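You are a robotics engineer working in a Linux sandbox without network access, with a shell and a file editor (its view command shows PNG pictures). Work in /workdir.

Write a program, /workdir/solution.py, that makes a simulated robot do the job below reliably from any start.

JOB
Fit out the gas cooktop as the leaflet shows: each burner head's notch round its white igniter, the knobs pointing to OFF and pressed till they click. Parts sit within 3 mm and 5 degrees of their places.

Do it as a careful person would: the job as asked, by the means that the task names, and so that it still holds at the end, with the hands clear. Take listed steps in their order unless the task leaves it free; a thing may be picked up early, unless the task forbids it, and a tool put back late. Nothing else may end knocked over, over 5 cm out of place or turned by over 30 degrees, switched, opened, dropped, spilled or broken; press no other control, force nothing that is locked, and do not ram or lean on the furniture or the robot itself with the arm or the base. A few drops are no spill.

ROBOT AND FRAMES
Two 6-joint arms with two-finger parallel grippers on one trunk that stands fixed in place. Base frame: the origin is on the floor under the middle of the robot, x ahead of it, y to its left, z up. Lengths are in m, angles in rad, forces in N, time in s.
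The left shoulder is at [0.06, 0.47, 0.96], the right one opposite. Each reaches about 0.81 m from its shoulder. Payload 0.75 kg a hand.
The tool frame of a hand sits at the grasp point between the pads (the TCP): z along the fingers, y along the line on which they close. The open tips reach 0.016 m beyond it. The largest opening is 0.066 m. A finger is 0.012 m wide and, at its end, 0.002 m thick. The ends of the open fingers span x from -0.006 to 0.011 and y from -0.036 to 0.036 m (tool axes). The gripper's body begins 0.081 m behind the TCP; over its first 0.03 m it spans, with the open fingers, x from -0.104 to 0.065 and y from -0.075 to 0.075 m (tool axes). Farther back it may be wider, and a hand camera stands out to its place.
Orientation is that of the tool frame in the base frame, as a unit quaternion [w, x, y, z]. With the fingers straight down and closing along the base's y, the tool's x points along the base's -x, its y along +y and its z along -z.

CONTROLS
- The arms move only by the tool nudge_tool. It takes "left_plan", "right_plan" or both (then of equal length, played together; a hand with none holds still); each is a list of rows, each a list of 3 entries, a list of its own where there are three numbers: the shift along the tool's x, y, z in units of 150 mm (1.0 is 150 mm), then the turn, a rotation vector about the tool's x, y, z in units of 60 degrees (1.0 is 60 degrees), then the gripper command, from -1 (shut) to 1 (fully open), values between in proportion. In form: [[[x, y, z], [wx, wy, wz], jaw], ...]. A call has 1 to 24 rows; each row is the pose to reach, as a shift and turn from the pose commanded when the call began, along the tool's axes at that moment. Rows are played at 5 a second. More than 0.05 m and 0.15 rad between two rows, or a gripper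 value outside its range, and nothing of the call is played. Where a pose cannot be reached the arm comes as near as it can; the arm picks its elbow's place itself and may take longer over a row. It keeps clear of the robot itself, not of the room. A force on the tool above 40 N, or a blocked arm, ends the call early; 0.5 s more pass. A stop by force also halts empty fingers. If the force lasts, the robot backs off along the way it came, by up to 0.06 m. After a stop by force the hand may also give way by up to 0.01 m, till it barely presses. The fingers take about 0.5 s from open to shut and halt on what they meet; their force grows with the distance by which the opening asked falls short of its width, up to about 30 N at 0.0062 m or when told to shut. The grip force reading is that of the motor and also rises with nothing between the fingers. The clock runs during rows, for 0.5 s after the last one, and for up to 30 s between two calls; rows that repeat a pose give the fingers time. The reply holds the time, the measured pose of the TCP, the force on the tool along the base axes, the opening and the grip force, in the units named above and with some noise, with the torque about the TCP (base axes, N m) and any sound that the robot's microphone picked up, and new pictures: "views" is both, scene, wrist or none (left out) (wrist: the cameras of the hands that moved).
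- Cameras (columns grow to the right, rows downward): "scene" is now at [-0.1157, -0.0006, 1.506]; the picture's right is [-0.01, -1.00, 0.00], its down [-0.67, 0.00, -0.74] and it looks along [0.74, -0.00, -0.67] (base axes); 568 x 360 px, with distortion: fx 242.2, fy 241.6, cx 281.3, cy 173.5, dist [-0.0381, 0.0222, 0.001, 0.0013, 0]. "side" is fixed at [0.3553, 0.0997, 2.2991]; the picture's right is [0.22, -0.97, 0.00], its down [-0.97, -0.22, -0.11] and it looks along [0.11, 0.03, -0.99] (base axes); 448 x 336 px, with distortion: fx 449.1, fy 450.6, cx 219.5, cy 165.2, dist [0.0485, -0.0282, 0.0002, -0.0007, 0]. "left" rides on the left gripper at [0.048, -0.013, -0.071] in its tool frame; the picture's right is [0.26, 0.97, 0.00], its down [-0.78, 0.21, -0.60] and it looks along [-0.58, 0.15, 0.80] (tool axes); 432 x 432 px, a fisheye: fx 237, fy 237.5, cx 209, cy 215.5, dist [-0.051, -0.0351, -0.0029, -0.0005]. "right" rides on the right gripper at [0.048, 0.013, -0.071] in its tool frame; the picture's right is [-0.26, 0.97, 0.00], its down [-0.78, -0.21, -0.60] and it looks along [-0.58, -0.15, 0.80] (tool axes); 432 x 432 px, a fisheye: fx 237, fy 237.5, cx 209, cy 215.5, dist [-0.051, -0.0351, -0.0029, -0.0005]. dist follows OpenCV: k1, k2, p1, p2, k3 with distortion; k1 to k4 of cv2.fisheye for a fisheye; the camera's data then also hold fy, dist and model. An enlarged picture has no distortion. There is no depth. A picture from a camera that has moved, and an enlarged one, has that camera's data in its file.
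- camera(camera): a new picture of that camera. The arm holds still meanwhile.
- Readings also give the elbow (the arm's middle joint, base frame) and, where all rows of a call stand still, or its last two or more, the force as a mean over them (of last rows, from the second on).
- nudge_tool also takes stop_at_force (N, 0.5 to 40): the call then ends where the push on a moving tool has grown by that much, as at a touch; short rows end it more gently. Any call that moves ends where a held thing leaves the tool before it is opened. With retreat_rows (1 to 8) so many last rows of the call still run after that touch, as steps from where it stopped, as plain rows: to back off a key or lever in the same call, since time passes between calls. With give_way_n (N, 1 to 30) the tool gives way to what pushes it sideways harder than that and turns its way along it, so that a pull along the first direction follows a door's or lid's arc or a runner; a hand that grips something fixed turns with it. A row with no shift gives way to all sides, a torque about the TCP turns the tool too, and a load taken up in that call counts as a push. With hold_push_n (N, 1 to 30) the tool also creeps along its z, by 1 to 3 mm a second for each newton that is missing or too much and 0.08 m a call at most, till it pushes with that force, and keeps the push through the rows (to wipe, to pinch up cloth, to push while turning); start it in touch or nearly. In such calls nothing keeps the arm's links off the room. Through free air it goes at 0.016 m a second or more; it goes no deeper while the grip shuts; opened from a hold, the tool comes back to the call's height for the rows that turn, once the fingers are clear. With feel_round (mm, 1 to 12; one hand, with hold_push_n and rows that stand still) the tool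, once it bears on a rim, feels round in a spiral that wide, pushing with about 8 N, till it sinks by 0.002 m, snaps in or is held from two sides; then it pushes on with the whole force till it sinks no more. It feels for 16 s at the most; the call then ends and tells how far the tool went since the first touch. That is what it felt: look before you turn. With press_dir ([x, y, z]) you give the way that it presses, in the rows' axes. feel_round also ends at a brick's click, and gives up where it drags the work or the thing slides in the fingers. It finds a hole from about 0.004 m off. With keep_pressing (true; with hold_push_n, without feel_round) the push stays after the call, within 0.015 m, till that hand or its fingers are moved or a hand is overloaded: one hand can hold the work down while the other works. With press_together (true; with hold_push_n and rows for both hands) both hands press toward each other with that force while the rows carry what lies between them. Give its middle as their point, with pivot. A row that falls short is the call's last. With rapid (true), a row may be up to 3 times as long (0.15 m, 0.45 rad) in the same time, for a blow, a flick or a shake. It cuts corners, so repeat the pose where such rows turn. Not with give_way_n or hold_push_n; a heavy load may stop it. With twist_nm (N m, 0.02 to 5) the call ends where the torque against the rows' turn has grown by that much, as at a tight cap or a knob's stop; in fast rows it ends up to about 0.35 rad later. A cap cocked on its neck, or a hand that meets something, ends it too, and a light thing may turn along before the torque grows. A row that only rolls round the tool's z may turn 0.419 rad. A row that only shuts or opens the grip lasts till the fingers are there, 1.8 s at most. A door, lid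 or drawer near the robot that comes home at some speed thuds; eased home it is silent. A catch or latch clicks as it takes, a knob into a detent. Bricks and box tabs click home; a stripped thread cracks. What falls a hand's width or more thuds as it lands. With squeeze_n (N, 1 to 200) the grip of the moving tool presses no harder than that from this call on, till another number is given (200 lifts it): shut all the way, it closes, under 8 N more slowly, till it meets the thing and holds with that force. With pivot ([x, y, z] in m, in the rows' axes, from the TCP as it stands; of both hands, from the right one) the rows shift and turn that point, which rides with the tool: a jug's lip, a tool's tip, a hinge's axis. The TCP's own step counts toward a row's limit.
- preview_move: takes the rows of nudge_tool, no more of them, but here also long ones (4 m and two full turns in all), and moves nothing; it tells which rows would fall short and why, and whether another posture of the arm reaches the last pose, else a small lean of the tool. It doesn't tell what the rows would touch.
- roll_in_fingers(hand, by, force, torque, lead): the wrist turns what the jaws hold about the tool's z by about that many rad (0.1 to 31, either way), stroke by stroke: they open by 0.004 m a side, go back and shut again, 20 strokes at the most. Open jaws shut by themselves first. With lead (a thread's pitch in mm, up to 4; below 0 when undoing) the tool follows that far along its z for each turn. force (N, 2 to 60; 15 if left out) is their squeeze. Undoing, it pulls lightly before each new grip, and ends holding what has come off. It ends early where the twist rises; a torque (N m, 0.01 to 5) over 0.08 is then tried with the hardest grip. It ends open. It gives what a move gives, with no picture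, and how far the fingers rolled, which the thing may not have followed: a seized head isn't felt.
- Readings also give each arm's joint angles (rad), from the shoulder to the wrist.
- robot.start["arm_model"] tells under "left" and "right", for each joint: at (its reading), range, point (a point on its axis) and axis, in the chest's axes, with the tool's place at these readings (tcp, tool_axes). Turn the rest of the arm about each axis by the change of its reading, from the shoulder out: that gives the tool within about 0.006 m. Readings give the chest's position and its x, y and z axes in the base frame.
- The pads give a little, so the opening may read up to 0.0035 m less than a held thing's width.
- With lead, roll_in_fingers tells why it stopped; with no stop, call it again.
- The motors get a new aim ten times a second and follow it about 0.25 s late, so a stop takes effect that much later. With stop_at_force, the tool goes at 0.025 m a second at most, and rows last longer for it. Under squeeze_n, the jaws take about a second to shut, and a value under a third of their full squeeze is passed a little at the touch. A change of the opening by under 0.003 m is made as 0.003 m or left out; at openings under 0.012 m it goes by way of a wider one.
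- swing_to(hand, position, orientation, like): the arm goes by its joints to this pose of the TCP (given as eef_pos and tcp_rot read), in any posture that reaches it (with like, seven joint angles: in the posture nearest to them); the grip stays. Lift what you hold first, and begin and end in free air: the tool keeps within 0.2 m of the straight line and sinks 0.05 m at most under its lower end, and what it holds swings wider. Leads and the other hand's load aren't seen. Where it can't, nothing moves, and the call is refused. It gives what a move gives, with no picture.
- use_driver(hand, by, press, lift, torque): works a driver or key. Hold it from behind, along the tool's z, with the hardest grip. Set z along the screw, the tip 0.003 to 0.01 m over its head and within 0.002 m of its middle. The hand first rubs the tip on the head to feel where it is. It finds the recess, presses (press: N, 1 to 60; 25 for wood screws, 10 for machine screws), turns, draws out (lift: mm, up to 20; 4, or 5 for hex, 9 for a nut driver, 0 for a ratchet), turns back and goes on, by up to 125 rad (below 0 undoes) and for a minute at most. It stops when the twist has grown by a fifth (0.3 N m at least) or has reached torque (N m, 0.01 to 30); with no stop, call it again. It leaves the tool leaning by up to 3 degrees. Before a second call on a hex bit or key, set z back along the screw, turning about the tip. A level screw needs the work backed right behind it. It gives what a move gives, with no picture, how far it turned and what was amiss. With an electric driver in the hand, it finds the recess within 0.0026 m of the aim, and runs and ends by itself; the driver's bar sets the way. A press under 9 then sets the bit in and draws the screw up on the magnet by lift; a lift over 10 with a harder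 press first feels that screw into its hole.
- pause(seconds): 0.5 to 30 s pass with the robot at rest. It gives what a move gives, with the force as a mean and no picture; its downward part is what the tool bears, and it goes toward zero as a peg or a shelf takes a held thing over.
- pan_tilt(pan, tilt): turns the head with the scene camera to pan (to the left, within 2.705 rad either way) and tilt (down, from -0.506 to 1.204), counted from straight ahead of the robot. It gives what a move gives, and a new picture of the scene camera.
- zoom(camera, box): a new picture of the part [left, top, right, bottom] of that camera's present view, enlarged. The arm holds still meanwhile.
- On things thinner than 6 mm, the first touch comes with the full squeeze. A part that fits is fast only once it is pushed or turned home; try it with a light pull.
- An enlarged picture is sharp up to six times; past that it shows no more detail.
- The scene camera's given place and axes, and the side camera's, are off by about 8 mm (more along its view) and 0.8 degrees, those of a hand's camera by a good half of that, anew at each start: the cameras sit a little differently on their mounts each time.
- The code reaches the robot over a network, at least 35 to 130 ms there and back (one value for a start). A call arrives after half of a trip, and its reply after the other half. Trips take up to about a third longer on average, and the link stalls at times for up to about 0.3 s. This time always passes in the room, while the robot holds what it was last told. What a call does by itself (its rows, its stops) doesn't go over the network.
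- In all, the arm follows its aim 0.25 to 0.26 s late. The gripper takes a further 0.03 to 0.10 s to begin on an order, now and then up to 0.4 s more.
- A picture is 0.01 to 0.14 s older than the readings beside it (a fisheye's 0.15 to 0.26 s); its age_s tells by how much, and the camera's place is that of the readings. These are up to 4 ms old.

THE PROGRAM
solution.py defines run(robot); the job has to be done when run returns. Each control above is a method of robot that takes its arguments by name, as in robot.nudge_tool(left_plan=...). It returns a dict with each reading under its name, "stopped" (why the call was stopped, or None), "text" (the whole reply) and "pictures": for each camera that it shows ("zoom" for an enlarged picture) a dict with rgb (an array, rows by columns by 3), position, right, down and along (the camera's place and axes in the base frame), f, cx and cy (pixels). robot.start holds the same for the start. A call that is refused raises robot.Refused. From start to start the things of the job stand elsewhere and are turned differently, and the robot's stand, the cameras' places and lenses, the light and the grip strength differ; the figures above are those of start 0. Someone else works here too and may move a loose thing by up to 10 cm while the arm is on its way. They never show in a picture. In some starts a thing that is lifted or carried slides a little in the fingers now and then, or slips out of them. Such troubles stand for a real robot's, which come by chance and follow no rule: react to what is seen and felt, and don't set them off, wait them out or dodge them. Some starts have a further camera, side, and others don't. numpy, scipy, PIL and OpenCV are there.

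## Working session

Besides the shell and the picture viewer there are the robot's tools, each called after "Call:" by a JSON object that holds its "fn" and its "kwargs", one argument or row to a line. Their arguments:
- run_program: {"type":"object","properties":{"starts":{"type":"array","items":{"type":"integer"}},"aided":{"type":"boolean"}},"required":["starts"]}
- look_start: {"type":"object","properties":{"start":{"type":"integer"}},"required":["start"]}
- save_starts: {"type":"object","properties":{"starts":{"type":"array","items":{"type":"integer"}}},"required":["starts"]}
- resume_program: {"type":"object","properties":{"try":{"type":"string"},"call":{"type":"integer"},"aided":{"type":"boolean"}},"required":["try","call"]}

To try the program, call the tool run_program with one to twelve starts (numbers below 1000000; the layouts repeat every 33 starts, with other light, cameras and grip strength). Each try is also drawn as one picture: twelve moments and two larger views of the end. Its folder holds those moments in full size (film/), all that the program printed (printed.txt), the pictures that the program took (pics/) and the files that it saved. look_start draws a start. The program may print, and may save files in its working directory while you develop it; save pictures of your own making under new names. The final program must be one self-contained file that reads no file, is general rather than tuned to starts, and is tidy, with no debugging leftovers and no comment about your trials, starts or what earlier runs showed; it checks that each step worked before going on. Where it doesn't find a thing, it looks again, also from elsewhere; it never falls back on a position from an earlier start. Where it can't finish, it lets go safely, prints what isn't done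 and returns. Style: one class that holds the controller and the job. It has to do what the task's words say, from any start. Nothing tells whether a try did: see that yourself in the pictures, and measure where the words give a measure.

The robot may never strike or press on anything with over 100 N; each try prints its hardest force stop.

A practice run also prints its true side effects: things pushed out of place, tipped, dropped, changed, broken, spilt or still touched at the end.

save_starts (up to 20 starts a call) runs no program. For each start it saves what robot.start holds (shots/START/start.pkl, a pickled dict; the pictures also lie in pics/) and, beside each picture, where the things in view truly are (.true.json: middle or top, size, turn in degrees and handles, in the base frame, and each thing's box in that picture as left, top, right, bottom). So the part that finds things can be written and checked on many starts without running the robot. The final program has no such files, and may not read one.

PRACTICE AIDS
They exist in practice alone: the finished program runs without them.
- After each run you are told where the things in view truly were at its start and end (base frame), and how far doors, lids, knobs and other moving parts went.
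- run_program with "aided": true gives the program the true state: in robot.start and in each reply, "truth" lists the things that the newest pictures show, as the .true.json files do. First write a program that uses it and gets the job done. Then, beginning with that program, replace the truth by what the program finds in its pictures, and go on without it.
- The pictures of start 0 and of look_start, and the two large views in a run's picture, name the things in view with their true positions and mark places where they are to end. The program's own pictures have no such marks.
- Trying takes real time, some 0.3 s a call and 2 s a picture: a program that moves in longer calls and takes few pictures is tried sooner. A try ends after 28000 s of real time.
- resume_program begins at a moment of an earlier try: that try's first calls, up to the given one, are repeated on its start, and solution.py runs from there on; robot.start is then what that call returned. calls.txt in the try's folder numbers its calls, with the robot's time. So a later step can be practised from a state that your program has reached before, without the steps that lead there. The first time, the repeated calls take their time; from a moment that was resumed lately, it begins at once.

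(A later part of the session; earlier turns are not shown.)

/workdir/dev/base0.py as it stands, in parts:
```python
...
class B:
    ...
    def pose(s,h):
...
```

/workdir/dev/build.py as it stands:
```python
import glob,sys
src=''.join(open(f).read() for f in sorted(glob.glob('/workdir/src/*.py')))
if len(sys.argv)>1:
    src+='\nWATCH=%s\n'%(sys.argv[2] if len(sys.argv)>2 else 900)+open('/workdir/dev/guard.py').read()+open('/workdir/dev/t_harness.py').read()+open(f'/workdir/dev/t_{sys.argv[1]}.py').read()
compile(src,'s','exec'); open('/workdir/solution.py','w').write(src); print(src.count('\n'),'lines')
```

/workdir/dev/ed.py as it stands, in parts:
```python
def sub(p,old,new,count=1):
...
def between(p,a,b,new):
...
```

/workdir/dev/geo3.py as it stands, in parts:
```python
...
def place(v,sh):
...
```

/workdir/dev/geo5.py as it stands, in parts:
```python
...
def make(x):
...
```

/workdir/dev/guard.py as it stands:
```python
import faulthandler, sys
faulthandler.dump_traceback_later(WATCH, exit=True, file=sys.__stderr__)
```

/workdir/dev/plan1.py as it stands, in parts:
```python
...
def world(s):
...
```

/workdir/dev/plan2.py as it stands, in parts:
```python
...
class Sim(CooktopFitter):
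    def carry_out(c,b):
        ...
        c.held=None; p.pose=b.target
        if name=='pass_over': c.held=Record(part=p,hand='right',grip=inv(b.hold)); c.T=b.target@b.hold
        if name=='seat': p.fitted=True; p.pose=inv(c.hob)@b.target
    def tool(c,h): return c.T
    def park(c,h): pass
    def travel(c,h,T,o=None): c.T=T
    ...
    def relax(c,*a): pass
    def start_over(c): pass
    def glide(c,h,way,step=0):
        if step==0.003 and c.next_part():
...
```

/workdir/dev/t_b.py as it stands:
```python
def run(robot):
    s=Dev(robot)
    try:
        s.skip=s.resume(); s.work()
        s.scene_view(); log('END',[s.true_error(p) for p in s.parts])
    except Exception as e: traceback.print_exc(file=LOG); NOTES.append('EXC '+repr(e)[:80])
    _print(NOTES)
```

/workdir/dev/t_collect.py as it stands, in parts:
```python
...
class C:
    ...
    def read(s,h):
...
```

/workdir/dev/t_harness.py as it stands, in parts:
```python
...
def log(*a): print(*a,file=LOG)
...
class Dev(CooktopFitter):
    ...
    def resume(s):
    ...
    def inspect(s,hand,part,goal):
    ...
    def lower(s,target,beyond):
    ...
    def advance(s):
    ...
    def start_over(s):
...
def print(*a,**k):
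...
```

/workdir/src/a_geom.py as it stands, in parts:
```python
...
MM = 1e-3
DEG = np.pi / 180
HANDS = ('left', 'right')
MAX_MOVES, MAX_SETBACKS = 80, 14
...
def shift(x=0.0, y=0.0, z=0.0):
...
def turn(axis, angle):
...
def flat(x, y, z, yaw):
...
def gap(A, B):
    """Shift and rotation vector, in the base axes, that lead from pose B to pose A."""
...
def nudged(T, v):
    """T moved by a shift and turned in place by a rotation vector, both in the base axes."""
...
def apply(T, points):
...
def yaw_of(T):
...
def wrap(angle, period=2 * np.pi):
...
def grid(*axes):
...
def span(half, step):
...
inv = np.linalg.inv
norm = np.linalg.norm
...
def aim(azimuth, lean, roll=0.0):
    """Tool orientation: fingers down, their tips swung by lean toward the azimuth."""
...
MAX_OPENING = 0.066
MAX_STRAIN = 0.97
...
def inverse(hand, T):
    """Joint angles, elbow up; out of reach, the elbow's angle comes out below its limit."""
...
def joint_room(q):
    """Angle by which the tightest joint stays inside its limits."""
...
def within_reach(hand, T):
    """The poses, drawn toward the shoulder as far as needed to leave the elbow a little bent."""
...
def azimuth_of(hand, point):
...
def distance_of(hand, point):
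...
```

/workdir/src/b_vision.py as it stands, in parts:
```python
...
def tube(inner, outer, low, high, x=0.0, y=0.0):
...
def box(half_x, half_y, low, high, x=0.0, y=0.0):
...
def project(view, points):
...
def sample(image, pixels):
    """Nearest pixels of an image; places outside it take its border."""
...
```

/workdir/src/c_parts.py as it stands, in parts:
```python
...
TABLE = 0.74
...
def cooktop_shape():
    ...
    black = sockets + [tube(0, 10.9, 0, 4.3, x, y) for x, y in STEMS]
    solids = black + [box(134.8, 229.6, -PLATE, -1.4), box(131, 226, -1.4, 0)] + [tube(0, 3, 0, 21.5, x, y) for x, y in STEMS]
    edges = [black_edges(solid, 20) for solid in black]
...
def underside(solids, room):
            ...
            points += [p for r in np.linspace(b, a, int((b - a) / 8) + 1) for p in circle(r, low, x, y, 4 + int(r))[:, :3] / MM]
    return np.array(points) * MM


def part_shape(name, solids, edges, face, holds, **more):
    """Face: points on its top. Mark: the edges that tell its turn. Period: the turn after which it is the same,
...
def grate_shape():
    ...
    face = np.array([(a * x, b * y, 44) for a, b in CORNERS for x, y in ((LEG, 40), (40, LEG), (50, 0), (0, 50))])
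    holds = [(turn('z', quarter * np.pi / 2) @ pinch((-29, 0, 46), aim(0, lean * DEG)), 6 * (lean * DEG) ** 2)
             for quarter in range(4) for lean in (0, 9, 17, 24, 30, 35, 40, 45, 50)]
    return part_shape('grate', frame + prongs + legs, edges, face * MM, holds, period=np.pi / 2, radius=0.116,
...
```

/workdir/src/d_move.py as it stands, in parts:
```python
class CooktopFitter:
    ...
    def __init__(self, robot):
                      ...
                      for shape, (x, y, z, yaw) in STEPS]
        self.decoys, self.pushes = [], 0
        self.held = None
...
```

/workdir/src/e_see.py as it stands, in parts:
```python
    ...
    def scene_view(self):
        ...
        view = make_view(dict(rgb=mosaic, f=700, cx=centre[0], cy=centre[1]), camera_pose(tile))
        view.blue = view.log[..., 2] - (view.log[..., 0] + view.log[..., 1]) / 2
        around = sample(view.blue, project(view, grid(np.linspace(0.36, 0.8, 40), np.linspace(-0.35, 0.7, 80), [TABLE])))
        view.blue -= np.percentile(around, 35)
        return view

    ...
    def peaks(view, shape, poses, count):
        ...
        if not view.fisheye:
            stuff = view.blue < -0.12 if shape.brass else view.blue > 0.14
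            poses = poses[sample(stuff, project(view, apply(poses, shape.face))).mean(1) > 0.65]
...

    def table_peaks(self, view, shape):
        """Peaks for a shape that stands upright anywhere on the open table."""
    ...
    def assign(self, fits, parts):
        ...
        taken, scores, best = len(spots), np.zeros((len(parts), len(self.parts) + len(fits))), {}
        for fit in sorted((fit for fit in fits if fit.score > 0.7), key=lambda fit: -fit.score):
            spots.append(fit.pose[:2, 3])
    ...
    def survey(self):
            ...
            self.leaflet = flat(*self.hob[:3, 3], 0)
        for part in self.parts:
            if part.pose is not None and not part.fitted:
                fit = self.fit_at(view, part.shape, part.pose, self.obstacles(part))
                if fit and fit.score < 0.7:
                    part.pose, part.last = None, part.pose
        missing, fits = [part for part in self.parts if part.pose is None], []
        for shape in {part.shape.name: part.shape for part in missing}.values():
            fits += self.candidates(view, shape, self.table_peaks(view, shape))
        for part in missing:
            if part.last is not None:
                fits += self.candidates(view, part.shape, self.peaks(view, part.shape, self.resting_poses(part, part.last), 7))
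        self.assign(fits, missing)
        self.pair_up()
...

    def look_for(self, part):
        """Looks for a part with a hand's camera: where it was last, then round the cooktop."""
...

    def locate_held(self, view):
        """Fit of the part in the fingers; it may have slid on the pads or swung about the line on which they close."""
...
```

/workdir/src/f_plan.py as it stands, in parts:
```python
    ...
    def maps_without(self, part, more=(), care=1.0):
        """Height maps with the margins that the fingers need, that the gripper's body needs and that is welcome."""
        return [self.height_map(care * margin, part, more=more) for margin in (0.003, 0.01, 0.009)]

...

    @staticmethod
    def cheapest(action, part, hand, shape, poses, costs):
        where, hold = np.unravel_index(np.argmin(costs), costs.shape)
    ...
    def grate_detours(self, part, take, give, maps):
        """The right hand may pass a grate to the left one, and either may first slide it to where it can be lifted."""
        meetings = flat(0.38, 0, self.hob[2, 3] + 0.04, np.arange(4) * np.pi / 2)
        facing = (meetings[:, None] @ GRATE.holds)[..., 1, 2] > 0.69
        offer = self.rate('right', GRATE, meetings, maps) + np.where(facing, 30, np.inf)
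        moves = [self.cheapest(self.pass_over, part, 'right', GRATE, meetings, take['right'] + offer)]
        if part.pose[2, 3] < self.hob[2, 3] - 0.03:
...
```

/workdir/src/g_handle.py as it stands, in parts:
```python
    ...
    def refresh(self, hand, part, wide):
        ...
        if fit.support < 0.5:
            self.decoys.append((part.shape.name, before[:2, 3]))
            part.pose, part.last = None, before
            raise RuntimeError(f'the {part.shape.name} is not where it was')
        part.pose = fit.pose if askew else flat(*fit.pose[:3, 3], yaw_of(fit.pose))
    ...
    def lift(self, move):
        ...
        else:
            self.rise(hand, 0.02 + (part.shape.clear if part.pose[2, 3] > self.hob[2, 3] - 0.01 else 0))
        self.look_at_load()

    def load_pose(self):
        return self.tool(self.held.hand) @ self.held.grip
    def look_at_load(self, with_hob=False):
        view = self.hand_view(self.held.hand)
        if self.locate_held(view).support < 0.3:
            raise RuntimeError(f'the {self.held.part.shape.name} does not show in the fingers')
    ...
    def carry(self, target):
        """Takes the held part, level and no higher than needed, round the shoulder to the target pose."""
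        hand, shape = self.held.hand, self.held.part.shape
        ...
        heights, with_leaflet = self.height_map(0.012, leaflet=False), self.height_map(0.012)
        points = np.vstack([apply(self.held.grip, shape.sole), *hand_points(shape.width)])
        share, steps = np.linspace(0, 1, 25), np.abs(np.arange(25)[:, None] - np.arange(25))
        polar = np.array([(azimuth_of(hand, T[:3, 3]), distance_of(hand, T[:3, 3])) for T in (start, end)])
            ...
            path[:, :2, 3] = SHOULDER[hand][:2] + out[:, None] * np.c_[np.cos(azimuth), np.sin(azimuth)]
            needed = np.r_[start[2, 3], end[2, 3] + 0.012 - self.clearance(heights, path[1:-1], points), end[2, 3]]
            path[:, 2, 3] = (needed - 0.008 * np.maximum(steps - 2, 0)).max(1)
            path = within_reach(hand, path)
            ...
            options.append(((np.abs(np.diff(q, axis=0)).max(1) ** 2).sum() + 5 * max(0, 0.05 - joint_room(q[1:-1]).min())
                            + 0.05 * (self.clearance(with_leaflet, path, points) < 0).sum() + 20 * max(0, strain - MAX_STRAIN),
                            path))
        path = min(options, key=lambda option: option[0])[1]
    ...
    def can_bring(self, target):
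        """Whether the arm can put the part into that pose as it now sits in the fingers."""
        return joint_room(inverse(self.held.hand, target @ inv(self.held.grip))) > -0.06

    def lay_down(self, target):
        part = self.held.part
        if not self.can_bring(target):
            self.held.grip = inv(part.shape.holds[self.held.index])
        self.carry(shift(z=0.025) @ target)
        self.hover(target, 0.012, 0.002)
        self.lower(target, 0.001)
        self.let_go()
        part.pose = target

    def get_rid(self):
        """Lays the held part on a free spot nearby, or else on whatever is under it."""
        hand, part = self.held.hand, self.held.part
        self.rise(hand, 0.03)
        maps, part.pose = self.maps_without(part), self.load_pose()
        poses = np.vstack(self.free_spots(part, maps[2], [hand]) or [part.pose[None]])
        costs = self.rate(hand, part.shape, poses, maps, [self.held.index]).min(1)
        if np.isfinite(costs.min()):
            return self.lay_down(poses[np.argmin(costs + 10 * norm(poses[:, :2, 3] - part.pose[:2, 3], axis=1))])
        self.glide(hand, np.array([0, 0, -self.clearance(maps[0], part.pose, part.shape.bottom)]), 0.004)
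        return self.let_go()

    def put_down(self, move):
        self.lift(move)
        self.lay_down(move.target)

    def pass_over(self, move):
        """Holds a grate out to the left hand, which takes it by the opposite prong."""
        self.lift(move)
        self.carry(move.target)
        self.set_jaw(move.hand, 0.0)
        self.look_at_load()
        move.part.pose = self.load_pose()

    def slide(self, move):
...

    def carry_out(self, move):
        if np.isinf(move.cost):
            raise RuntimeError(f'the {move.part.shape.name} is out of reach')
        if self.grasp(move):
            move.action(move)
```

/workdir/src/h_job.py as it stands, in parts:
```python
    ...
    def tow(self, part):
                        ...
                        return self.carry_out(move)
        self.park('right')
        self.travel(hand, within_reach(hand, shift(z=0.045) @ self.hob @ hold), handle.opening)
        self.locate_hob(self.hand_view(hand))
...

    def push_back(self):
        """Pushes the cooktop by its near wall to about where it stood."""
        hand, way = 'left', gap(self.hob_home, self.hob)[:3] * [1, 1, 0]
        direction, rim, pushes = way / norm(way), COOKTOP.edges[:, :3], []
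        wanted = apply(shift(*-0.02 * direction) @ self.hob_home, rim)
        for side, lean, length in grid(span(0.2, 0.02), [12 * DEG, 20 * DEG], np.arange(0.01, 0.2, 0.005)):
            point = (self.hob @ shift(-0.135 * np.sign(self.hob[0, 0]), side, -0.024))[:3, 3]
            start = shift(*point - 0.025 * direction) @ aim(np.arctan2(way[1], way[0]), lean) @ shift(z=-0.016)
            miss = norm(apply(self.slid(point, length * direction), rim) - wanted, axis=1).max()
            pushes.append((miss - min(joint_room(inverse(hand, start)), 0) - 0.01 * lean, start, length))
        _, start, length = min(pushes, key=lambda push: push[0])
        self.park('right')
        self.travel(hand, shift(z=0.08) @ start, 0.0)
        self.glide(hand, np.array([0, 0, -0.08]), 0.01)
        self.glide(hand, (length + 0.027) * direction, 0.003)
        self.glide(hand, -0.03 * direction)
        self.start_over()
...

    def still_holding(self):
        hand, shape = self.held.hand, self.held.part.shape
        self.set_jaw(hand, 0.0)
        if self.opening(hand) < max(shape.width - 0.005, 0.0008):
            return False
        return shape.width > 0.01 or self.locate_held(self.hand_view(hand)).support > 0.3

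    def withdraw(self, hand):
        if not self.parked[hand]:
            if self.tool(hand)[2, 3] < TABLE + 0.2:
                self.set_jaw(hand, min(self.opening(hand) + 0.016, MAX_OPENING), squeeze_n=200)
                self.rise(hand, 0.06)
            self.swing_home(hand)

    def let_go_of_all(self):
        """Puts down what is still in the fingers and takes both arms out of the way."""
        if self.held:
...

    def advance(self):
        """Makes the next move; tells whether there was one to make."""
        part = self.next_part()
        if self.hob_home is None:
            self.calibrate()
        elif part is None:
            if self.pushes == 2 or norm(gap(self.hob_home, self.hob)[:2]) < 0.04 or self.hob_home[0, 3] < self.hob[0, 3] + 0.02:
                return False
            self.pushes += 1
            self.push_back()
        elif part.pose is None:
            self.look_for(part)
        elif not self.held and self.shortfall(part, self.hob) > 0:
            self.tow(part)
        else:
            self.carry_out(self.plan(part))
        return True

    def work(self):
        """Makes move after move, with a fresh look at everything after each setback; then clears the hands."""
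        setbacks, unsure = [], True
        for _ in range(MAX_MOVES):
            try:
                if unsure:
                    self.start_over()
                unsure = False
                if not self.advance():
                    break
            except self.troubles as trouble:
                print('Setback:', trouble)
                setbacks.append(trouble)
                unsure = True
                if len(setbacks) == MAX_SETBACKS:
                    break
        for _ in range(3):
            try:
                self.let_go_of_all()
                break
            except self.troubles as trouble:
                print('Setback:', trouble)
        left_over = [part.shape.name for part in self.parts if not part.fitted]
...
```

View /workdir/pics/m.png

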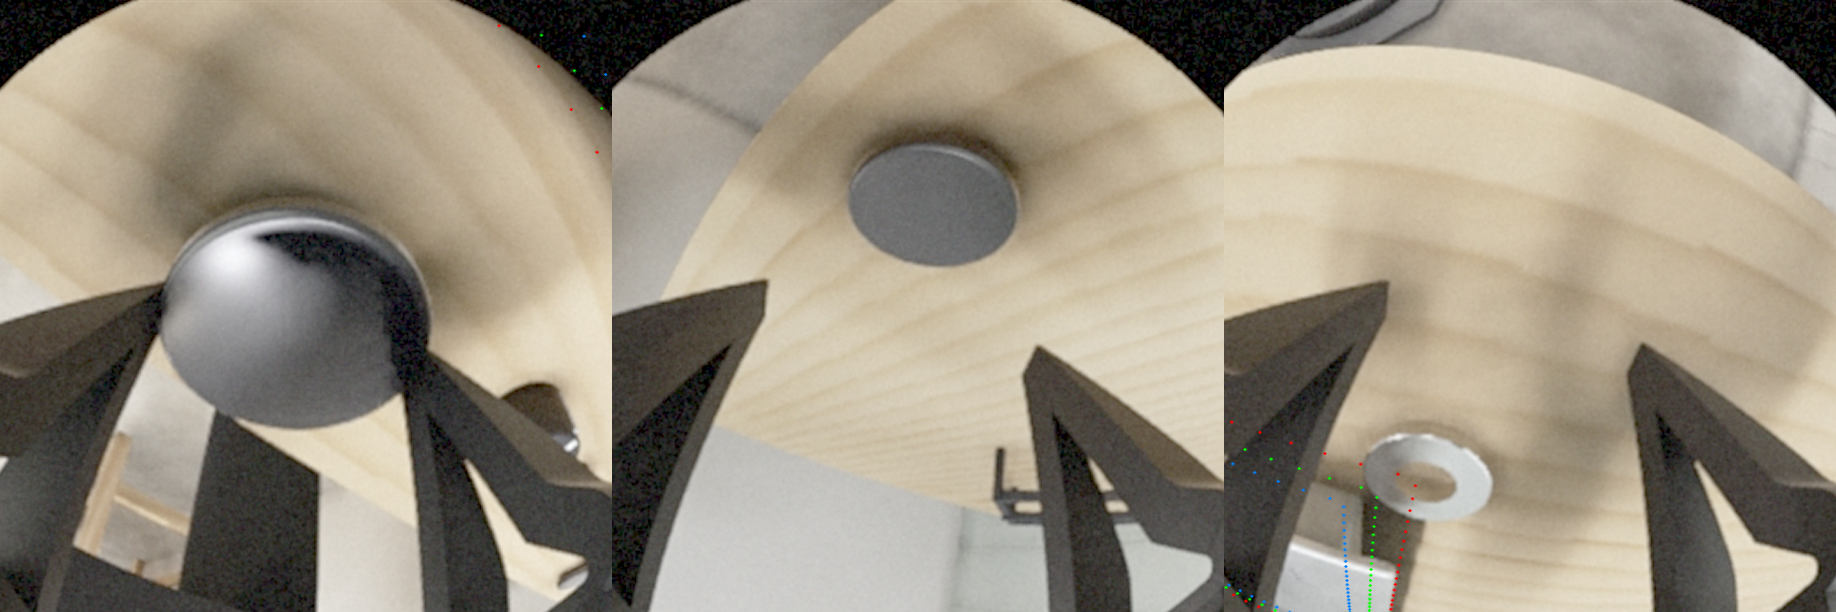

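```bash
cd /workdir; cp -r src dev/src_ctx8; cat dev/ed.py
cat > /tmp/e1.py <<'E'
exec(open('/workdir/dev/ed.py').read())
# ---- shapes
sub(C,"solids = black + [box(134.8, 229.6, -PLATE, -1.4), box(131, 226, -1.4, 0)] + [tube(0, 3, 0, 21.5, x, y) for x, y in STEMS]",
 "solids = black + [box(115, 210, -PLATE, -4), box(134.8, 229.6, -4, -1.4), box(131, 226, -1.4, 0)]\n    solids += [tube(0, 3, 0, 21.5, x, y) for x, y in STEMS]")
sub(C,"    return np.array(points) * MM\n\n\ndef part_shape","    return (np.array(points) - [0, 0, np.min(points, 0)[2]]) * MM\n\n\ndef part_shape")
sub(C,"aim(0, lean * DEG)), 6 * (lean * DEG) ** 2)\n             for quarter in range(4) for lean in (0, 9, 17, 24, 30, 35, 40, 45, 50)]",
      "aim(0, lean * DEG)), (lean / 15 - 3) ** 2)\n             for quarter in range(4) for lean in (9, 17, 24, 30, 35, 40, 45, 50)]")
# ---- seeing
sub(E,"""        view.blue = view.log[..., 2] - (view.log[..., 0] + view.log[..., 1]) / 2
        around = sample(view.blue, project(view, grid(np.linspace(0.36, 0.8, 40), np.linspace(-0.35, 0.7, 80), [TABLE])))
        view.blue -= np.percentile(around, 35)
""","""        blue, grey = view.log[..., 2] - view.log[..., :2].mean(2), view.log.mean(2)
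        table = project(view, grid(np.linspace(0.36, 0.8, 40), np.linspace(-0.35, 0.7, 80), [TABLE]))
        view.blue, view.dark = blue - np.percentile(sample(blue, table), 35), np.median(sample(grey, table)) - grey
""")
sub(E,"view.blue < -0.12 if shape.brass else view.blue > 0.14","view.blue < -0.12 if shape.brass else (view.blue > 0.14) | (view.dark > 0.5)")
between(E,"    def table_peaks(self, view, shape):","    @staticmethod\n    def fit_at",'''    def table_peaks(self, view, shape, tiles):
        """Peaks for a shape that stands upright on the table, in square tiles round the given points."""
        level, found = self.hob[2, 3] - PLATE * MM, []
        heights = cv2.erode(self.height_map(0), np.ones((7, 7), np.uint8))
        step, yaws = (0.003, np.arange(0, 90, 3) * DEG) if shape is GRATE else (0.002, [0.0])
        for x, y in tiles:
            places = grid(x + span(0.06, step), y + span(0.06, step), yaws)
            places = places[sample(heights, (places[:, :2] + [0, 0.7]) * 500) < level + 0.03]
            found += self.peaks(view, shape, flat(places[:, 0], places[:, 1], level, places[:, 2]), 3)
        return found

''')
between(E,"        for part in self.parts:\n            if part.pose is not None and not part.fitted:\n                fit = self.fit_at","        self.assign(fits, missing)",'''        for part in self.parts:
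            if part.pose is not None and not part.fitted and part.pose[2, 3] < level - (PLATE - 3) * MM:
                fit = self.fit_at(view, part.shape, part.pose, self.obstacles(part))
                if fit and fit.score < 0.7:
                    part.pose, part.last = None, part.pose
        missing, fits = [part for part in self.parts if part.pose is None], []
        tiles = grid(np.arange(0.26, 0.9, 0.12), np.arange(-0.44, 0.9, 0.12))
        for shape in {part.shape.name: part.shape for part in missing}.values():
            fits += self.candidates(view, shape, self.table_peaks(view, shape, tiles))
''')
between(E,"    def look_for(self, part):","    def locate_held",'''    def look_down(self, point, distance):
        """Points the nearer hand at a point, from at least so far; tells which hand that is."""
        hand = min(HANDS, key=lambda hand: distance_of(hand, point))
        leans, backs = grid(np.arange(0, 55, 5) * DEG, distance + np.arange(0, 0.1, 0.02)).T
        poses = within_reach(hand, shift(*point) @ aim(azimuth_of(hand, point), leans) @ shift(z=-backs))
        close = self.clearance(self.height_map(0.012), poses, np.vstack(hand_points(MAX_OPENING))) < 0.02
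        costs = close + backs + 0.01 * leans - np.minimum(joint_room(inverse(hand, poses)), 0.1)
        self.park(HANDS[hand == 'left'])
        self.travel(hand, poses[np.argmin(costs)], MAX_OPENING)
        return hand

    def look_for(self, part):
        """Looks for a part with a hand's camera: where it was last, then on the cooktop and round it."""
        stations = np.array([(0, 120), (0, -120), (90, 320), (90, -320), (-170, 270), (-170, 90), (-170, -90), (-170, -270)])
        for around in [part.last] * (part.last is not None) + list(self.leaflet @ shift(*stations.T * MM)):
            view = self.hand_view(self.look_down(np.r_[around[:2, 3], self.hob[2, 3]], 0.13))
            peaks = self.table_peaks(view, part.shape, around[:2, 3] + 0.06 * np.array(CORNERS))
            peaks += self.peaks(view, part.shape, self.resting_poses(part, around), 7)
            self.assign(self.candidates(view, part.shape, peaks), [part])
            if part.pose is not None:
                return
        raise RuntimeError(f'the {part.shape.name} is not to be seen')

    def doubt(self, part):
        """Gives up the pose that a part was thought to have."""
        self.decoys.append((part.shape.name, part.pose[:2, 3]))
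        part.pose, part.last = None, part.pose

''')
# ---- handling
sub(G,"""            self.decoys.append((part.shape.name, before[:2, 3]))
            part.pose, part.last = None, before
""","            self.doubt(part)\n")
sub(G,"""        else:
            self.rise(hand, 0.02 + (part""","""        else:
            self.draw_out(hand, part)
            self.rise(hand, 0.02 + (part""")
sub(G,"    def load_pose(self):",'''    def draw_out(self, hand, part):
        """Draws a part that lies under the plate's edge or under a grate's bar into the open."""
        ways = grid(span(0.06, 0.004), span(0.06, 0.004))
        covered = self.clearance(self.height_map(0.004, part, False), shift(*ways.T) @ part.pose, part.shape.sole) < -0.03
        way = ways[np.argmin(norm(ways, axis=1) + covered)]
        if norm(way) > 0.002:
            self.glide(hand, np.r_[way, 0.003])

    def hanging_grip(self):
        """The grip at its worst: a grate may swing down about the pads until its frame lies against the fingers."""
        if self.held.part.shape is not GRATE:
            return self.held.grip
        hold, pad = GRATE.holds[self.held.index], shift(0.003, 0, 0.011)
        return pad @ turn('y', 77 * DEG - np.arccos(-hold[2, 2])) @ inv(pad) @ inv(hold)

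    def load_pose(self):''')
sub(G,"self.locate_held(view).support < 0.3:","self.locate_held(view).support < 0.45:")
sub(G,'''        """Takes the held part, level and no higher than needed, round the shoulder to the target pose."""''',
 '''        """Takes the held part, no higher than needed, round the shoulder to the target pose or above it."""''')
sub(G,"""        points = np.vstack([apply(self.held.grip, shape.sole), *hand_points(shape.width)])
""","""        points = np.vstack([apply(self.held.grip, shape.sole), *hand_points(shape.width),
                            apply(self.hanging_grip(), shape.sole) + 0.008 * end[2, :3]])
""")
sub(G,"""            needed = np.r_[start[2, 3], end[2, 3] + 0.012 - self.clearance(heights, path[1:-1], points), end[2, 3]]
""","""            needed = end[2, 3] + 0.012 - self.clearance(heights, path, points)
            needed[0], needed[-1] = start[2, 3], max(end[2, 3], needed[-1] * (shape is GRATE))
""")
sub(G,"""20 * max(0, strain - MAX_STRAIN),
                            path))""","""20 * max(0, strain - MAX_STRAIN)
                            + 5 * path[:, 2, 3].mean(), path))""")
between(G,"    def lay_down(self, target):","    def put_down(self, move):",'''    def lay_down(self, target):
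        """If the part has swung by more than the arm can make up for, it is set on its low edge and rolled level."""
        hand, part, first = self.held.hand, self.held.part, target
        level = inv(part.shape.holds[self.held.index])
        if not self.can_bring(target):
            swung = target @ inv(level) @ self.held.grip
            feet = apply(swung, part.shape.bottom)
            low = feet[:, 2] < feet[:, 2].min() + 0.002
            first = shift(*(apply(target, part.shape.bottom) - feet)[low].mean(0)) @ swung
        self.carry(shift(z=0.025) @ first)
        if first is target:
            self.hover(target, 0.012, 0.002)
        self.lower(first, 0.001)
        if first is not target:
            self.glide(hand, gap(target @ inv(level), self.tool(hand))[:3])
            self.held.grip = level
        self.let_go()
        part.pose = target

    def get_rid(self):
        """Lays the held part on a free spot nearby, or else on whatever is under it."""
        hand, part = self.held.hand, self.held.part
        if self.locate_held(self.hand_view(hand)).support < 0.45:
            self.held.grip = self.hanging_grip()
        self.rise(hand, 0.03)
        maps, part.pose = self.maps_without(part), self.load_pose()
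        poses = np.vstack(self.free_spots(part, maps[2], [hand]) or [part.pose[None]])
        costs = self.rate(hand, part.shape, poses, maps, [self.held.index]).min(1)
        if np.isfinite(costs.min()):
            return self.lay_down(poses[np.argmin(costs + 10 * norm(poses[:, :2, 3] - part.pose[:2, 3], axis=1))])
        self.glide(hand, np.array([0, 0, -self.clearance(maps[0], part.pose, part.shape.bottom)]), 0.004)
        return self.let_go()

''')
sub(G,'''        return joint_room(inverse(self.held.hand, target @ inv(self.held.grip))) > -0.06
''','''        tool = target @ inv(self.held.grip)
        return joint_room(inverse(self.held.hand, tool)) > -0.06 and tool[2, 2] < -np.cos(60 * DEG)
''')
sub(G,"""        if np.isinf(move.cost):
            raise""","""        if np.isinf(move.cost):
            if not self.held:
                self.doubt(move.part)
                self.look_for(move.part)
            raise""")
sub(G,"    def carry_out(self, move):",'''    def review(self):
        """Inspects the uppermost part on each burner and stem anew; what has been knocked has to be done again."""
        for index, part in reversed(list(enumerate(self.parts))):
            covered = any(other.fitted and norm(other.place[:2, 3] - part.place[:2, 3]) < 0.02
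                          for other in self.parts[index + 1:])
            if part.fitted and not covered:
                goal = part.pose
                hand = self.look_down((self.hob @ goal @ shift(z=part.shape.height))[:3, 3], 0.05)
                part.pose, part.fitted = self.hob @ goal, False
                self.inspect(hand, part, goal)

    def carry_out(self, move):''')
# ---- planning
sub(F,"        return [self.height_map(care * margin, part, more=more) for margin in (0.003, 0.01, 0.009)]",
      "        return [self.height_map(care * margin, part, more=more) - 0.003 * (1 - care) for margin in (0.003, 0.01, 0.009)]")
between(F,"        meetings = flat(0.38, 0,","        moves = [self.cheapest(self.pass_over",'''        x, y, yaw = grid(np.arange(0.38, 0.53, 0.02), [-0.04, -0.02, 0.0, 0.02], np.arange(4) * np.pi / 2).T
        meetings = flat(x, y, self.hob[2, 3] + 0.055, yaw)
        toward_left = (meetings[:, None] @ GRATE.holds)[..., 1, 2]
        answer = (self.rate('left', GRATE, meetings, maps) + np.where(toward_left < -0.69, give['left'].min(0), np.inf)).min(1)
        answer += 3 * (self.clearance(maps[0], meetings, GRATE.sole) < 0.045)
        answer += sum(2 * (self.table.find_simplex(np.c_[x - inside, y]) < 0) for inside in (0, 0.02, 0.04))
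        offer = self.rate('right', GRATE, meetings, maps) + np.where(toward_left > 0.69, 20 + answer[:, None], np.inf)
''')
# ---- job
between(H,"    def push_back(self):","        self.park('right')\n        self.travel(hand, shift(z=0.08)",'''    def push_back(self):
        """Pushes the cooktop by its near edge toward where it stood; near a corner, where it gives more easily."""
        hand, rim, pushes = 'left', COOKTOP.edges[:, :3], []
        for side, azimuth, lean, length in grid(span(0.21, 0.03), np.arange(-40, 1, 10) * DEG, [12 * DEG, 20 * DEG],
                                                np.arange(0.02, 0.14, 0.01)):
            point = (self.hob @ shift(-0.135 * np.sign(self.hob[0, 0]), side, -0.024))[:3, 3]
            direction = turn('z', azimuth)[:3, 0]
            start = shift(*point - 0.025 * direction) @ aim(azimuth, lean) @ shift(z=-0.016)
            after = self.slid(point, length * direction)
            off, beyond = gap(after, self.hob_home), (apply(after, rim).max(0) - apply(self.hob_home, rim).max(0))[0]
            central = abs(np.cross(point - self.hob[:3, 3], direction)[2]) < 0.14
            room = joint_room(inverse(hand, np.array([start, shift(*(length + 0.027) * direction) @ start]))).min()
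            cost = norm(off[:2]) + 0.08 * abs(off[5]) + 3 * max(0, beyond + 0.005) + central - min(room, 0) - 0.01 * lean
            pushes.append((cost + 0.02 * abs(azimuth - azimuth_of(hand, point)), start, direction, length))
        _, start, direction, length = min(pushes, key=lambda push: push[0])
''')
between(H,"    def still_holding(self):","    def let_go_of_all",'''    def still_holding(self):
        hand, width = self.held.hand, self.held.part.shape.width
        self.set_jaw(hand, 0.0)
        return self.opening(hand) > 0.5 * width

    def withdraw(self, hand):
        if not self.parked[hand]:
            if self.tool(hand)[2, 3] < TABLE + 0.2:
                self.set_jaw(hand, min(self.opening(hand) + 0.016, MAX_OPENING), squeeze_n=200)
                self.rise(hand, 0.06)
            try:
                self.swing_home(hand)
            except self.robot.Refused:
                self.park(hand)

''')
between(H,"    def advance(self):","        for _ in range(3):\n            try:",'''    def advance(self):
        """Makes the next move; tells whether there was one to make."""
        part = self.next_part()
        if self.hob_home is None:
            self.calibrate()
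        elif not self.reviewed:
            self.review()
            self.reviewed = True
        elif part is None:
            displaced = gap(self.hob, self.hob_home)
            if self.pushes == 5 or norm(displaced[:2]) < 0.042 or displaced[0] > -0.01:
                return False
            self.pushes += 1
            self.push_back()
            self.reviewed = norm(gap(self.hob, self.hob_home)[:2]) >= 0.042
        elif part.pose is None:
            self.look_for(part)
        elif not self.held and self.shortfall(part, self.hob) > 0:
            self.tow(part)
        else:
            self.carry_out(self.plan(part))
            self.reviewed = self.next_part() is not None
        return True

    def work(self):
        """Makes move after move, with a fresh look at everything after each setback; then clears the hands."""
        setbacks, unsure = [], True
        for _ in range(MAX_MOVES):
            try:
                if unsure:
                    self.start_over()
                unsure = False
                if not self.advance():
                    break
            except self.troubles as trouble:
                print('Setback:', trouble)
                setbacks.append((str(trouble), sum(part.fitted for part in self.parts)))
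                unsure, self.reviewed = True, False
                if len(setbacks) == MAX_SETBACKS or setbacks.count(setbacks[-1]) == 4:
                    break
''')
sub(D,"self.decoys, self.pushes = [], 0","self.decoys, self.pushes, self.reviewed = [], 0, True")
E
python3 /tmp/e1.py && python3 dev/build.py b 6000 && grep -n "def world" -A22 dev/plan1.py
```

```text
def sub(p,old,new,count=1):
    s=open(p).read(); assert s.count(old)>=1,(p,old[:60]); open(p,'w').write(s.replace(old,new) if count==0 else s.replace(old,new,count))
def between(p,a,b,new):
    s=open(p).read(); i=s.index(a); j=s.index(b,i) if b else len(s); open(p,'w').write(s[:i]+new+s[j:])
A,B,C,D,E,F,G,H=['/workdir/src/'+n+'.py' for n in 'a_geom b_vision c_parts d_move e_see f_plan g_handle h_job'.split()]
1780 lines
5:def world(s):
6-    st=pickle.load(open(f'/workdir/shots/{s}/start.pkl','rb')); th={}
7-    for f in glob.glob(f'/workdir/shots/{s}/pics/*.true.json'):
8-        for t in json.load(open(f))['things']: th[(t['name'],tuple(t['centre']))]=t
9-    th=list(th.values()); c=CooktopFitter(Record(start=st,Refused=KeyError))
10-    h=[t for t in th if t['name']=='gas cooktop'][0]; c.hob=flat(*h['centre'][:2],TABLE+PLATE*MM,(h['yaw']+90)*DEG)
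11-    for p in c.parts:
12-        m=[t for t in th if p.shape.name in t['name'] and not (p.shape.name=='knob' and 'bezel' in t['name'])]
13-        if not m: return None
14-        t=m[0]; th.remove(t); p.pose=flat(*t['centre'][:2],TABLE,(t['yaw']+{'head':-90,'knob':90}.get(p.shape.name[-4:],0))*DEG)
15-    c.pair_up(); c.leaflet=flat(*c.hob[:3,3],0)
16-    c.table=Delaunay(np.vstack([apply(p.pose,p.shape.sole) for p in c.parts]+[apply(c.hob,COOKTOP.edges[:,:3])])[:,:2])
17-    return c
18-def lean(T): return np.arccos(-T[2,2])/DEG
19-if __name__=='__main__':
20-  for s in map(int,sys.argv[1:]):
21-    c=world(s)
22-    if c is None: print(s,'incomplete'); continue
23-    out=[]; t0=time.time()
24-    for i in range(12):
25-        txt=''; p=c.next_part()
26-        for leg in range(3):
27-            b=c.plan(p)
```

```bash
cd /workdir; cat > /tmp/e2.py <<'E'
exec(open('/workdir/dev/ed.py').read())
between(H,"        elif not self.reviewed:\n            self.review()","        elif part.pose is None:",'''        elif part is None and self.pushes < 5 and self.is_displaced():
            self.pushes += 1
            self.push_back()
        elif not self.reviewed:
            self.review()
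            self.reviewed = True
        elif part is None:
            return False
''')
sub(H,"    def push_back(self):",'''    def is_displaced(self):
        off = gap(self.hob, self.hob_home)
        return norm(off[:2]) > 0.042 and off[0] < -0.01

    def push_back(self):''')
p='/workdir/dev/plan2.py'
sub(p,"    def start_over(c): pass","    def start_over(c): pass\n    def review(c): pass")
sub(p,"        if name=='pass_over':","        if name=='pass_over': c.txt+='(%.0f %.0f)'%tuple(b.target[:2,3]*1e3);")
p='/workdir/dev/t_b.py'
sub(p,"s.skip=s.resume(); s.work()","s.skip=s.resume() and not s.held; s.reviewed=not s.held; s.work()")
E
python3 /tmp/e2.py; cat dev/s1.py | head -20; (timeout 550 python3 dev/plan2.py 0 1 2 3 4 5 6 7 8 9 > /tmp/p1.txt 2>&1 &) ; timeout 550 python3 dev/plan2.py 10 11 12 13 14 15 16 17 18 19 > /tmp/p2.txt 2>&1; sleep 20; cat /tmp/p1.txt /tmp/p2.txt | sed 's/ [rhc][LR][0-9]*\/[0-9]*\^*>*//g'
```

```text
exec(open('/workdir/dev/off.py').read())
for f in sys.argv[1:]:
    v,d=pickle.load(open(f,'rb')); c=mk(d); c.scene_view=lambda:v; t0=time.time(); truth=d['reading'].get('truth') or []
    for p in c.parts:
        if os.environ.get('LOSE') and not p.fitted and p.pose is not None: p.last,p.pose=(p.pose if os.environ['LOSE']=='1' else None),None
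    old=c.assign; sc={}
    def assign(fits,parts):
        old(fits,parts)
        for p in parts:
            F=[f for f in fits if f.shape is p.shape]; ts=[np.array(t['centre']) for t in truth if p.shape.name in t['name'] and not (p.shape.name=='knob' and 'bezel' in t['name'])]
            real=lambda f:min([norm(t[:2]-f.pose[:2,3]) for t in ts]+[1])<0.02
            sc[id(p)]='%.2f/%.2f'%(max([f.score for f in F if p.pose is f.pose]+[0]),max([f.score for f in F if not real(f)]+[0]))
    c.assign=assign; c.survey(); out=[]
    for p in c.parts:
        if p.fitted: continue
        ts=[np.array(t['centre']) for t in truth if p.shape.name in t['name']]
        out.append(p.shape.name.split()[-1][:4]+(' NONE' if p.pose is None else ' %.0f'%(1e3*min([norm(t[:2]-p.pose[:2,3]) for t in ts]+[1])))+' '+sc.get(id(p),''))
    print(f[5:],'%.0fs'%(time.time()-t0),' | '.join(out),flush=True)
0  gL24/4 TOW36(L9) gR45/28P(460 0) gL45/4 bL0/1 bR9/6^> bL9/2 kL9/2 kL0/1 2s
1  gL30/4 TOW12(L9) gR30/29D gR45/27P(480 0) gL45/4 bL0/1 bL35/6 kL0/1 kL0/1 1s
2  gL40/4 gR45/26P(460 -20) gL45/4 bL0/1 bL9/2 kL0/1 kL0/1 1s
3  gL40/8 TOW54(L9) gR17/28D gR45/26P(460 0) gL40/4 bL0/1 bL24/4 kL0/1 kL0/1 PUSH80 room 0.14 -> [1. 1. 6.] 2s
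4  TOW48(L35) gL35/3 gR45/28P(460 -20) gL40/3 bL17/3 bL30/8 kL18/7> kL17/2 kL24/4 PUSH40 room 0.02 -> [-20.  18.  -6.] 2s
5  TOW72(L17) gL30/3 kL0/5> kL9/5> TOW48(L9) gR17/29D gR45/27P(460 0) gL40/3 bL0/1 bR9/5^> bL9/1 kL0/1 kL0/1 PUSH130 room 0.12 -> [-19.  14.   5.] 5s
6  gL40/3 gR17/28D gR45/26P(460 0) gL35/3 bL0/1 bL0/2 kL0/1 kL9/3 1s
7  gL17/5D gL35/3 TOW24(L9) gR17/29D gR45/27P(480 0) gL45/5 bL9/2 bR17/6> bL9/1 kL0/1 kL30/5 2s
8  gL40/3 gR45/29P(460 0) gL45/5 bL0/2 bL17/3 kL0/1 kL0/1 1s
9  gL30/4 gR50/30P(460 20) gL35/3 bL9/2 bL17/3 kL0/1 kL0/1 1s
10  gL35/4 kL0/5> TOW30(L9) gR30/0D gR45/27P(460 0) gL45/4 bL0/1 bR17/5> bL9/1 kL0/1 kL0/1 3s
11  TOW15(L9) gL40/4 TOW54(L9) gR17/29D gR45/27P(460 0) gL45/4 bL0/1 bR0/5> bL9/2 kL0/1 kL18/7^> kL0/1 PUSH60 room 0.12 -> [-12.  12.  -0.] 3s
12  gL30/7D gL30/4 TOW33(L9) gR50/30P(480 0) gL45/4 bL0/1 bR9/5> bL9/1 kL0/1 kL0/1 2s
13  gL17/5D gL40/3 kL0/5> TOW39(L9) gR17/29D gR45/27P(460 0) gL45/4 bL0/1 bR9/5> bL9/2 kL0/1 kL0/1 4s
14  gL30/4 kL0/5> TOW48(L9) gR17/29D gR45/26P(460 0) gL40/4 bL0/1 bR17/6> bL9/1 kL0/1 kL0/1 3s
15  gL30/4 TOW18(L9) gR17/28D gR45/26P(480 0) gL45/4 bL0/1 bR9/5> bL9/1 kL0/1 kL0/1 2s
16  TOW63(L9) bL0/8> kL9/13> kL0/8> TOW42(L30) TOW42(L35) gL30/6D gL40/3 gR17/28D gR45/26P(460 0) gL40/3 bL9/2 bR0/11> bL24/7 kL9/2 kL24/4 PUSH60 room 0.24 -> [-82.  32.  27.] PUSH20 room 0.25 -> [-74.  24.  30.] PUSH20 room 0.29 -> [-65.  17.  33.] PUSH20 room 0.22 -> [-56.   9.  37.] PUSH20 room -0.22 -> [-47.   2.  40.] 7s
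17  TOW66(L17) gL40/27D gL30/3 kL9/5> TOW48(L9) gR17/29D gR45/26P(460 0) gL40/4 bL0/2 bR9/5^> bL9/2 kL0/1 kL9/2 PUSH110 room 0.14 -> [-21.  20.   2.] 5s
18  TOW36(L9) gL35/6 TOW51(L9) gR45/26P(460 0) gL45/4 bL0/1 bL35/6 kL35/8> kL0/1 kL9/2 PUSH80 room 0.10 -> [-13.  13.   1.] 3s
19  gL30/3 kL0/5> TOW57(L9) gR45/29P(460 0) gL45/4 bL0/1 bL35/7 kL0/1 kL0/1 PUSH50 room 0.10 -> [-12.   8.   0.] 2s
```

```bash
cd /workdir; cat > /tmp/v1.py <<'E'
exec(open('/workdir/dev/plan1.py').read().split("if __name__")[0])
c=world(16); H=c.hob; c.hob=nudged(H,np.r_[-0.108,0.046,0,0,0,17*DEG]); print(c.hob[:3,3])
for side in (-0.21,-0.15,0.15,0.21):
  point = (c.hob @ shift(-0.135 * np.sign(c.hob[0, 0]), side, -0.024))[:3, 3]
  for az in (-20,0,17):
    for lean in (0,12,20):
            direction = turn('z', az*DEG)[:3, 0]
            start = shift(*point - 0.025 * direction) @ aim(az*DEG, lean*DEG) @ shift(z=-0.016)
            q=inverse('left',start)
            if abs(side)>0.2: print(side,point[:2],az,lean,q,'%.2f'%joint_room(q),'%.2f'%np.cross(point - c.hob[:3, 3], direction)[2])
E
timeout 100 python3 /tmp/v1.py
```

```text
[0.52 0.15 0.79]
-0.21 [0.32 0.29] -20 0 [-0.63  0.26  2.34  0.    0.54 -0.28] 0.26 -0.06
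-0.21 [0.32 0.29] -20 12 [-0.68  0.19  2.5   0.26  0.26 -0.58] -0.02 -0.06
-0.21 [0.32 0.29] -20 20 [-0.72  0.18  2.59  1.25  0.13 -1.6 ] -0.15 -0.06
-0.21 [0.32 0.29] 0 0 [-0.66  0.27  2.32  0.    0.55 -0.66] 0.27 -0.14
-0.21 [0.32 0.29] 0 12 [-0.76  0.22  2.45  0.43  0.35 -1.16] 0.07 -0.14
-0.21 [0.32 0.29] 0 20 [-0.85  0.21  2.52  1.01  0.31 -1.8 ] 0.03 -0.14
-0.21 [0.32 0.29] 17 0 [-0.67  0.28  2.3   0.    0.56 -0.97] 0.28 -0.19
-0.21 [0.32 0.29] 17 12 [-0.81  0.25  2.39  0.45  0.45 -1.5 ] 0.17 -0.19
-0.21 [0.32 0.29] 17 20 [-0.91  0.26  2.43  0.82  0.45 -1.95] 0.17 -0.19
0.21 [ 0.48 -0.1 ] -20 0 [-0.95  1.35  0.2   0.    1.6  -0.6 ] -0.22 0.25
0.21 [ 0.48 -0.1 ] -20 12 [-0.99  1.35  0.2   0.13  1.42 -0.65] -0.22 0.25
0.21 [ 0.48 -0.1 ] -20 20 [-1.02  1.37  0.2   0.22  1.31 -0.7 ] -0.22 0.25
0.21 [ 0.48 -0.1 ] 0 0 [-0.96  1.35  0.2   0.    1.6  -0.96] -0.22 0.25
0.21 [ 0.48 -0.1 ] 0 12 [-1.01  1.36  0.2   0.18  1.48 -1.02] -0.22 0.25
0.21 [ 0.48 -0.1 ] 0 20 [-1.05  1.37  0.2   0.31  1.41 -1.08] -0.22 0.25
0.21 [ 0.48 -0.1 ] 17 0 [-0.96  1.35  0.2   0.    1.6  -1.26] -0.22 0.22
0.21 [ 0.48 -0.1 ] 17 12 [-1.03  1.36  0.2   0.2   1.54 -1.32] -0.22 0.22
0.21 [ 0.48 -0.1 ] 17 20 [-1.07  1.37  0.2   0.34  1.51 -1.37] -0.22 0.22
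```

```bash
cd /workdir; cat > /tmp/e2.py <<'E'
exec(open('/workdir/dev/ed.py').read())
sub(H,"""grid(span(0.21, 0.03), np.arange(-40, 1, 10) * DEG, [12 * DEG, 20 * DEG],
                                                np.arange(0.02, 0.14, 0.01)):""","""grid(span(0.21, 0.035), wrap(yaw_of(self.hob), np.pi) + np.arange(-30, 11, 10) * DEG,
                                                np.array([12, 20, 32]) * DEG, np.arange(0.02, 0.14, 0.01)):""")
sub(H,"central - min(room, 0) - 0.01 * lean","central - min(room, 0)")
sub(H,"cost + 0.02 * abs(azimuth - azimuth_of(hand, point))","cost + 0.02 * abs(azimuth - azimuth_of(hand, point)) + 0.02 * abs(lean - 20 * DEG)")
E
python3 /tmp/e2.py; timeout 550 python3 dev/plan2.py 3 4 5 11 16 17 18 19 | grep -o "^[0-9]* \|PUSH.*" | paste - - ; LOSE=2 timeout 400 python3 dev/s1.py runs/037_start17/scene_101.pkl runs/037_start{3,4,7,12,16,17}/scene_7.pkl runs/036_start{1,5}/scene_7.pkl 2>&1 | cut -c1-330
```

```text
3 	PUSH70 room 0.11 -> [-4.  1.  4.] 2s
4 	PUSH40 room 0.02 -> [-21.  15.  -6.] 2s
5 	PUSH130 room 0.10 -> [-13.  11.   5.] 6s
11 	PUSH60 room 0.17 -> [-11.  15.  -0.] 3s
16 	PUSH130 room 0.05 -> [-35.  58.  -4.] PUSH40 room 0.35 -> [-16.  48.   3.] PUSH20 room 0.14 -> [-4. 46. -0.] 6s
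17 	PUSH120 room 0.11 -> [-20.  11.   4.] 5s
18 	PUSH80 room 0.12 -> [-17.  15.   1.] 2s
19 	PUSH50 room 0.13 -> [-12.  10.   0.] 2s
Traceback (most recent call last):
  File "/workdir/dev/s1.py", line 13, in <module>
    c.assign=assign; c.survey(); out=[]
                     ~~~~~~~~^^
  File "<string>", line 920, in survey
  File "<string>", line 857, in table_peaks
  File "<string>", line 838, in peaks
AttributeError: 'types.SimpleNamespace' object has no attribute 'dark'
```

```bash
cd /workdir; sed -i 's/np.arange(-30, 11, 10) \* DEG/np.arange(-40, 11, 10) * DEG/' src/h_job.py; sed -i 's/c=mk(d); c.scene_view=lambda:v;/c=mk(d); c.scene_view=lambda:v; g=v.log.mean(2); v.dark=np.median(sample(g,project(v,grid(np.linspace(0.36, 0.8, 40), np.linspace(-0.35, 0.7, 80), [TABLE]))))-g;/' dev/s1.py; timeout 100 python3 dev/plan2.py 16 | grep -o "^[0-9]* \|PUSH.*" | paste - - ; LOSE=2 timeout 500 python3 dev/s1.py runs/037_start17/scene_101.pkl runs/037_start{3,4,7,12,16,17}/scene_7.pkl runs/036_start{1,5}/scene_7.pkl 2>&1 | cut -c1-330
```

```text
16 	PUSH130 room 0.05 -> [-35.  58.  -4.] PUSH40 room 0.24 -> [-16.  44.   3.] PUSH20 room 0.14 -> [-4. 41. -0.] 6s
037_start17/scene_101.pkl 21s ring 9 1.21/0.59 | head 6 1.22/0.88 | head 8 1.21/0.87 | cap 9 1.03/0.68 | cap 6 1.39/0.87 | grat 11 1.43/0.53 | grat 11 1.42/0.53 | beze 7 1.25/0.73 | beze 8 1.12/0.73 | knob 8 1.47/0.89 | knob 7 1.46/0.89
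037_start3/scene_7.pkl 22s ring 9 1.15/0.47 | ring 14 1.11/0.47 | head 12 1.30/0.99 | head 9 1.28/0.87 | cap 11 1.34/0.67 | cap 12 1.37/1.00 | grat 11 1.46/0.53 | grat 15 1.46/0.53 | beze 10 1.29/0.80 | beze 13 1.19/0.80 | knob 12 1.50/1.00 | knob 12 1.45/1.00
037_start4/scene_7.pkl 22s ring 9 1.11/0.58 | ring 7 1.00/0.58 | head 8 1.28/0.92 | head 6 1.17/0.90 | cap 7 1.26/0.77 | cap 8 1.41/1.07 | grat 8 1.45/0.52 | grat 3 1.46/0.52 | beze 8 1.37/0.69 | beze 6 1.14/0.69 | knob 7 1.50/0.95 | knob 7 1.49/0.95
037_start7/scene_7.pkl 22s ring 18 1.17/0.60 | ring 18 1.01/0.60 | head 18 1.30/0.97 | head 19 1.26/0.90 | cap 19 1.33/0.64 | cap 20 1.41/0.75 | grat 18 1.48/0.49 | grat 18 1.49/0.49 | beze 19 1.18/0.84 | beze 19 1.17/0.84 | knob 19 1.49/0.85 | knob 20 1.48/0.85
037_start12/scene_7.pkl 17s ring 14 1.29/0.63 | ring 15 1.15/0.63 | head 14 1.34/1.02 | head 14 1.32/0.91 | cap 12 1.41/0.75 | cap 13 1.39/0.85 | grat 15 1.49/0.66 | grat 14 1.48/0.66 | beze 14 1.40/0.92 | beze 14 1.18/0.92 | knob 13 1.49/0.93 | knob 14 1.49/0.93
037_start16/scene_7.pkl 17s ring 9 1.10/0.50 | ring 7 1.23/0.50 | head 8 1.31/0.92 | head 7 1.33/0.91 | cap 9 1.46/0.78 | cap 8 1.43/1.01 | grat 6 1.49/0.69 | grat 5 1.48/0.69 | beze 8 1.28/0.85 | beze 8 1.15/0.85 | knob 8 1.50/0.91 | knob 8 1.49/0.91
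037_start17/scene_7.pkl 18s ring 5 1.21/0.61 | ring 9 1.12/0.61 | head 8 1.28/0.88 | head 6 1.20/0.90 | cap 8 1.39/0.71 | cap 8 1.38/0.83 | grat 7 1.44/0.53 | grat 10 1.41/0.53 | beze 7 1.24/0.76 | beze 9 1.14/0.76 | knob 8 1.47/0.93 | knob 8 1.46/0.93
036_start1/scene_7.pkl 18s ring 13 1.12/0.64 | ring 19 1.20/0.64 | head 16 1.24/0.99 | head 13 1.32/0.84 | cap 13 1.29/0.70 | cap 14 1.30/1.13 | grat 14 1.49/0.60 | grat 19 1.47/0.60 | beze 13 1.24/0.75 | beze 16 1.34/0.75 | knob 14 1.49/0.87 | knob 14 1.48/0.87
036_start5/scene_7.pkl 23s ring 20 1.23/1.23 | ring 27 1.17/1.23 | head 24 1.32/1.32 | head 23 1.30/1.30 | cap 22 1.16/1.16 | cap 25 1.29/1.29 | grat 23 1.49/1.49 | grat 29 1.48/1.49 | beze 22 1.36/1.36 | beze 25 1.19/1.36 | knob 23 1.50/1.50 | knob 23 1.50/1.50
```

```bash
cd /workdir; sed -i 's/fit for fit in fits if fit.score > 0.7)/fit for fit in fits if fit.score > 0.8)/' src/e_see.py; cat > dev/mkstate.py <<'E'
import pickle,sys
for f in sys.argv[1:]:
    pickle.dump(pickle.load(open(f,'rb'))[2],open(f.replace('view_','state_'),'wb'))
E
timeout 60 python3 - <<'E'
import subprocess
subprocess.run(['python3','dev/mkstate.py','runs/037_start17/view_255.pkl'])
E
ls runs/037_start4/state_39*; (echo "MAX_MOVES=3"; cat dev/t_b.py) > dev/t_c.py; python3 dev/build.py c 1500
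```

```text
runs/037_start4/state_392.pkl
1783 lines
```

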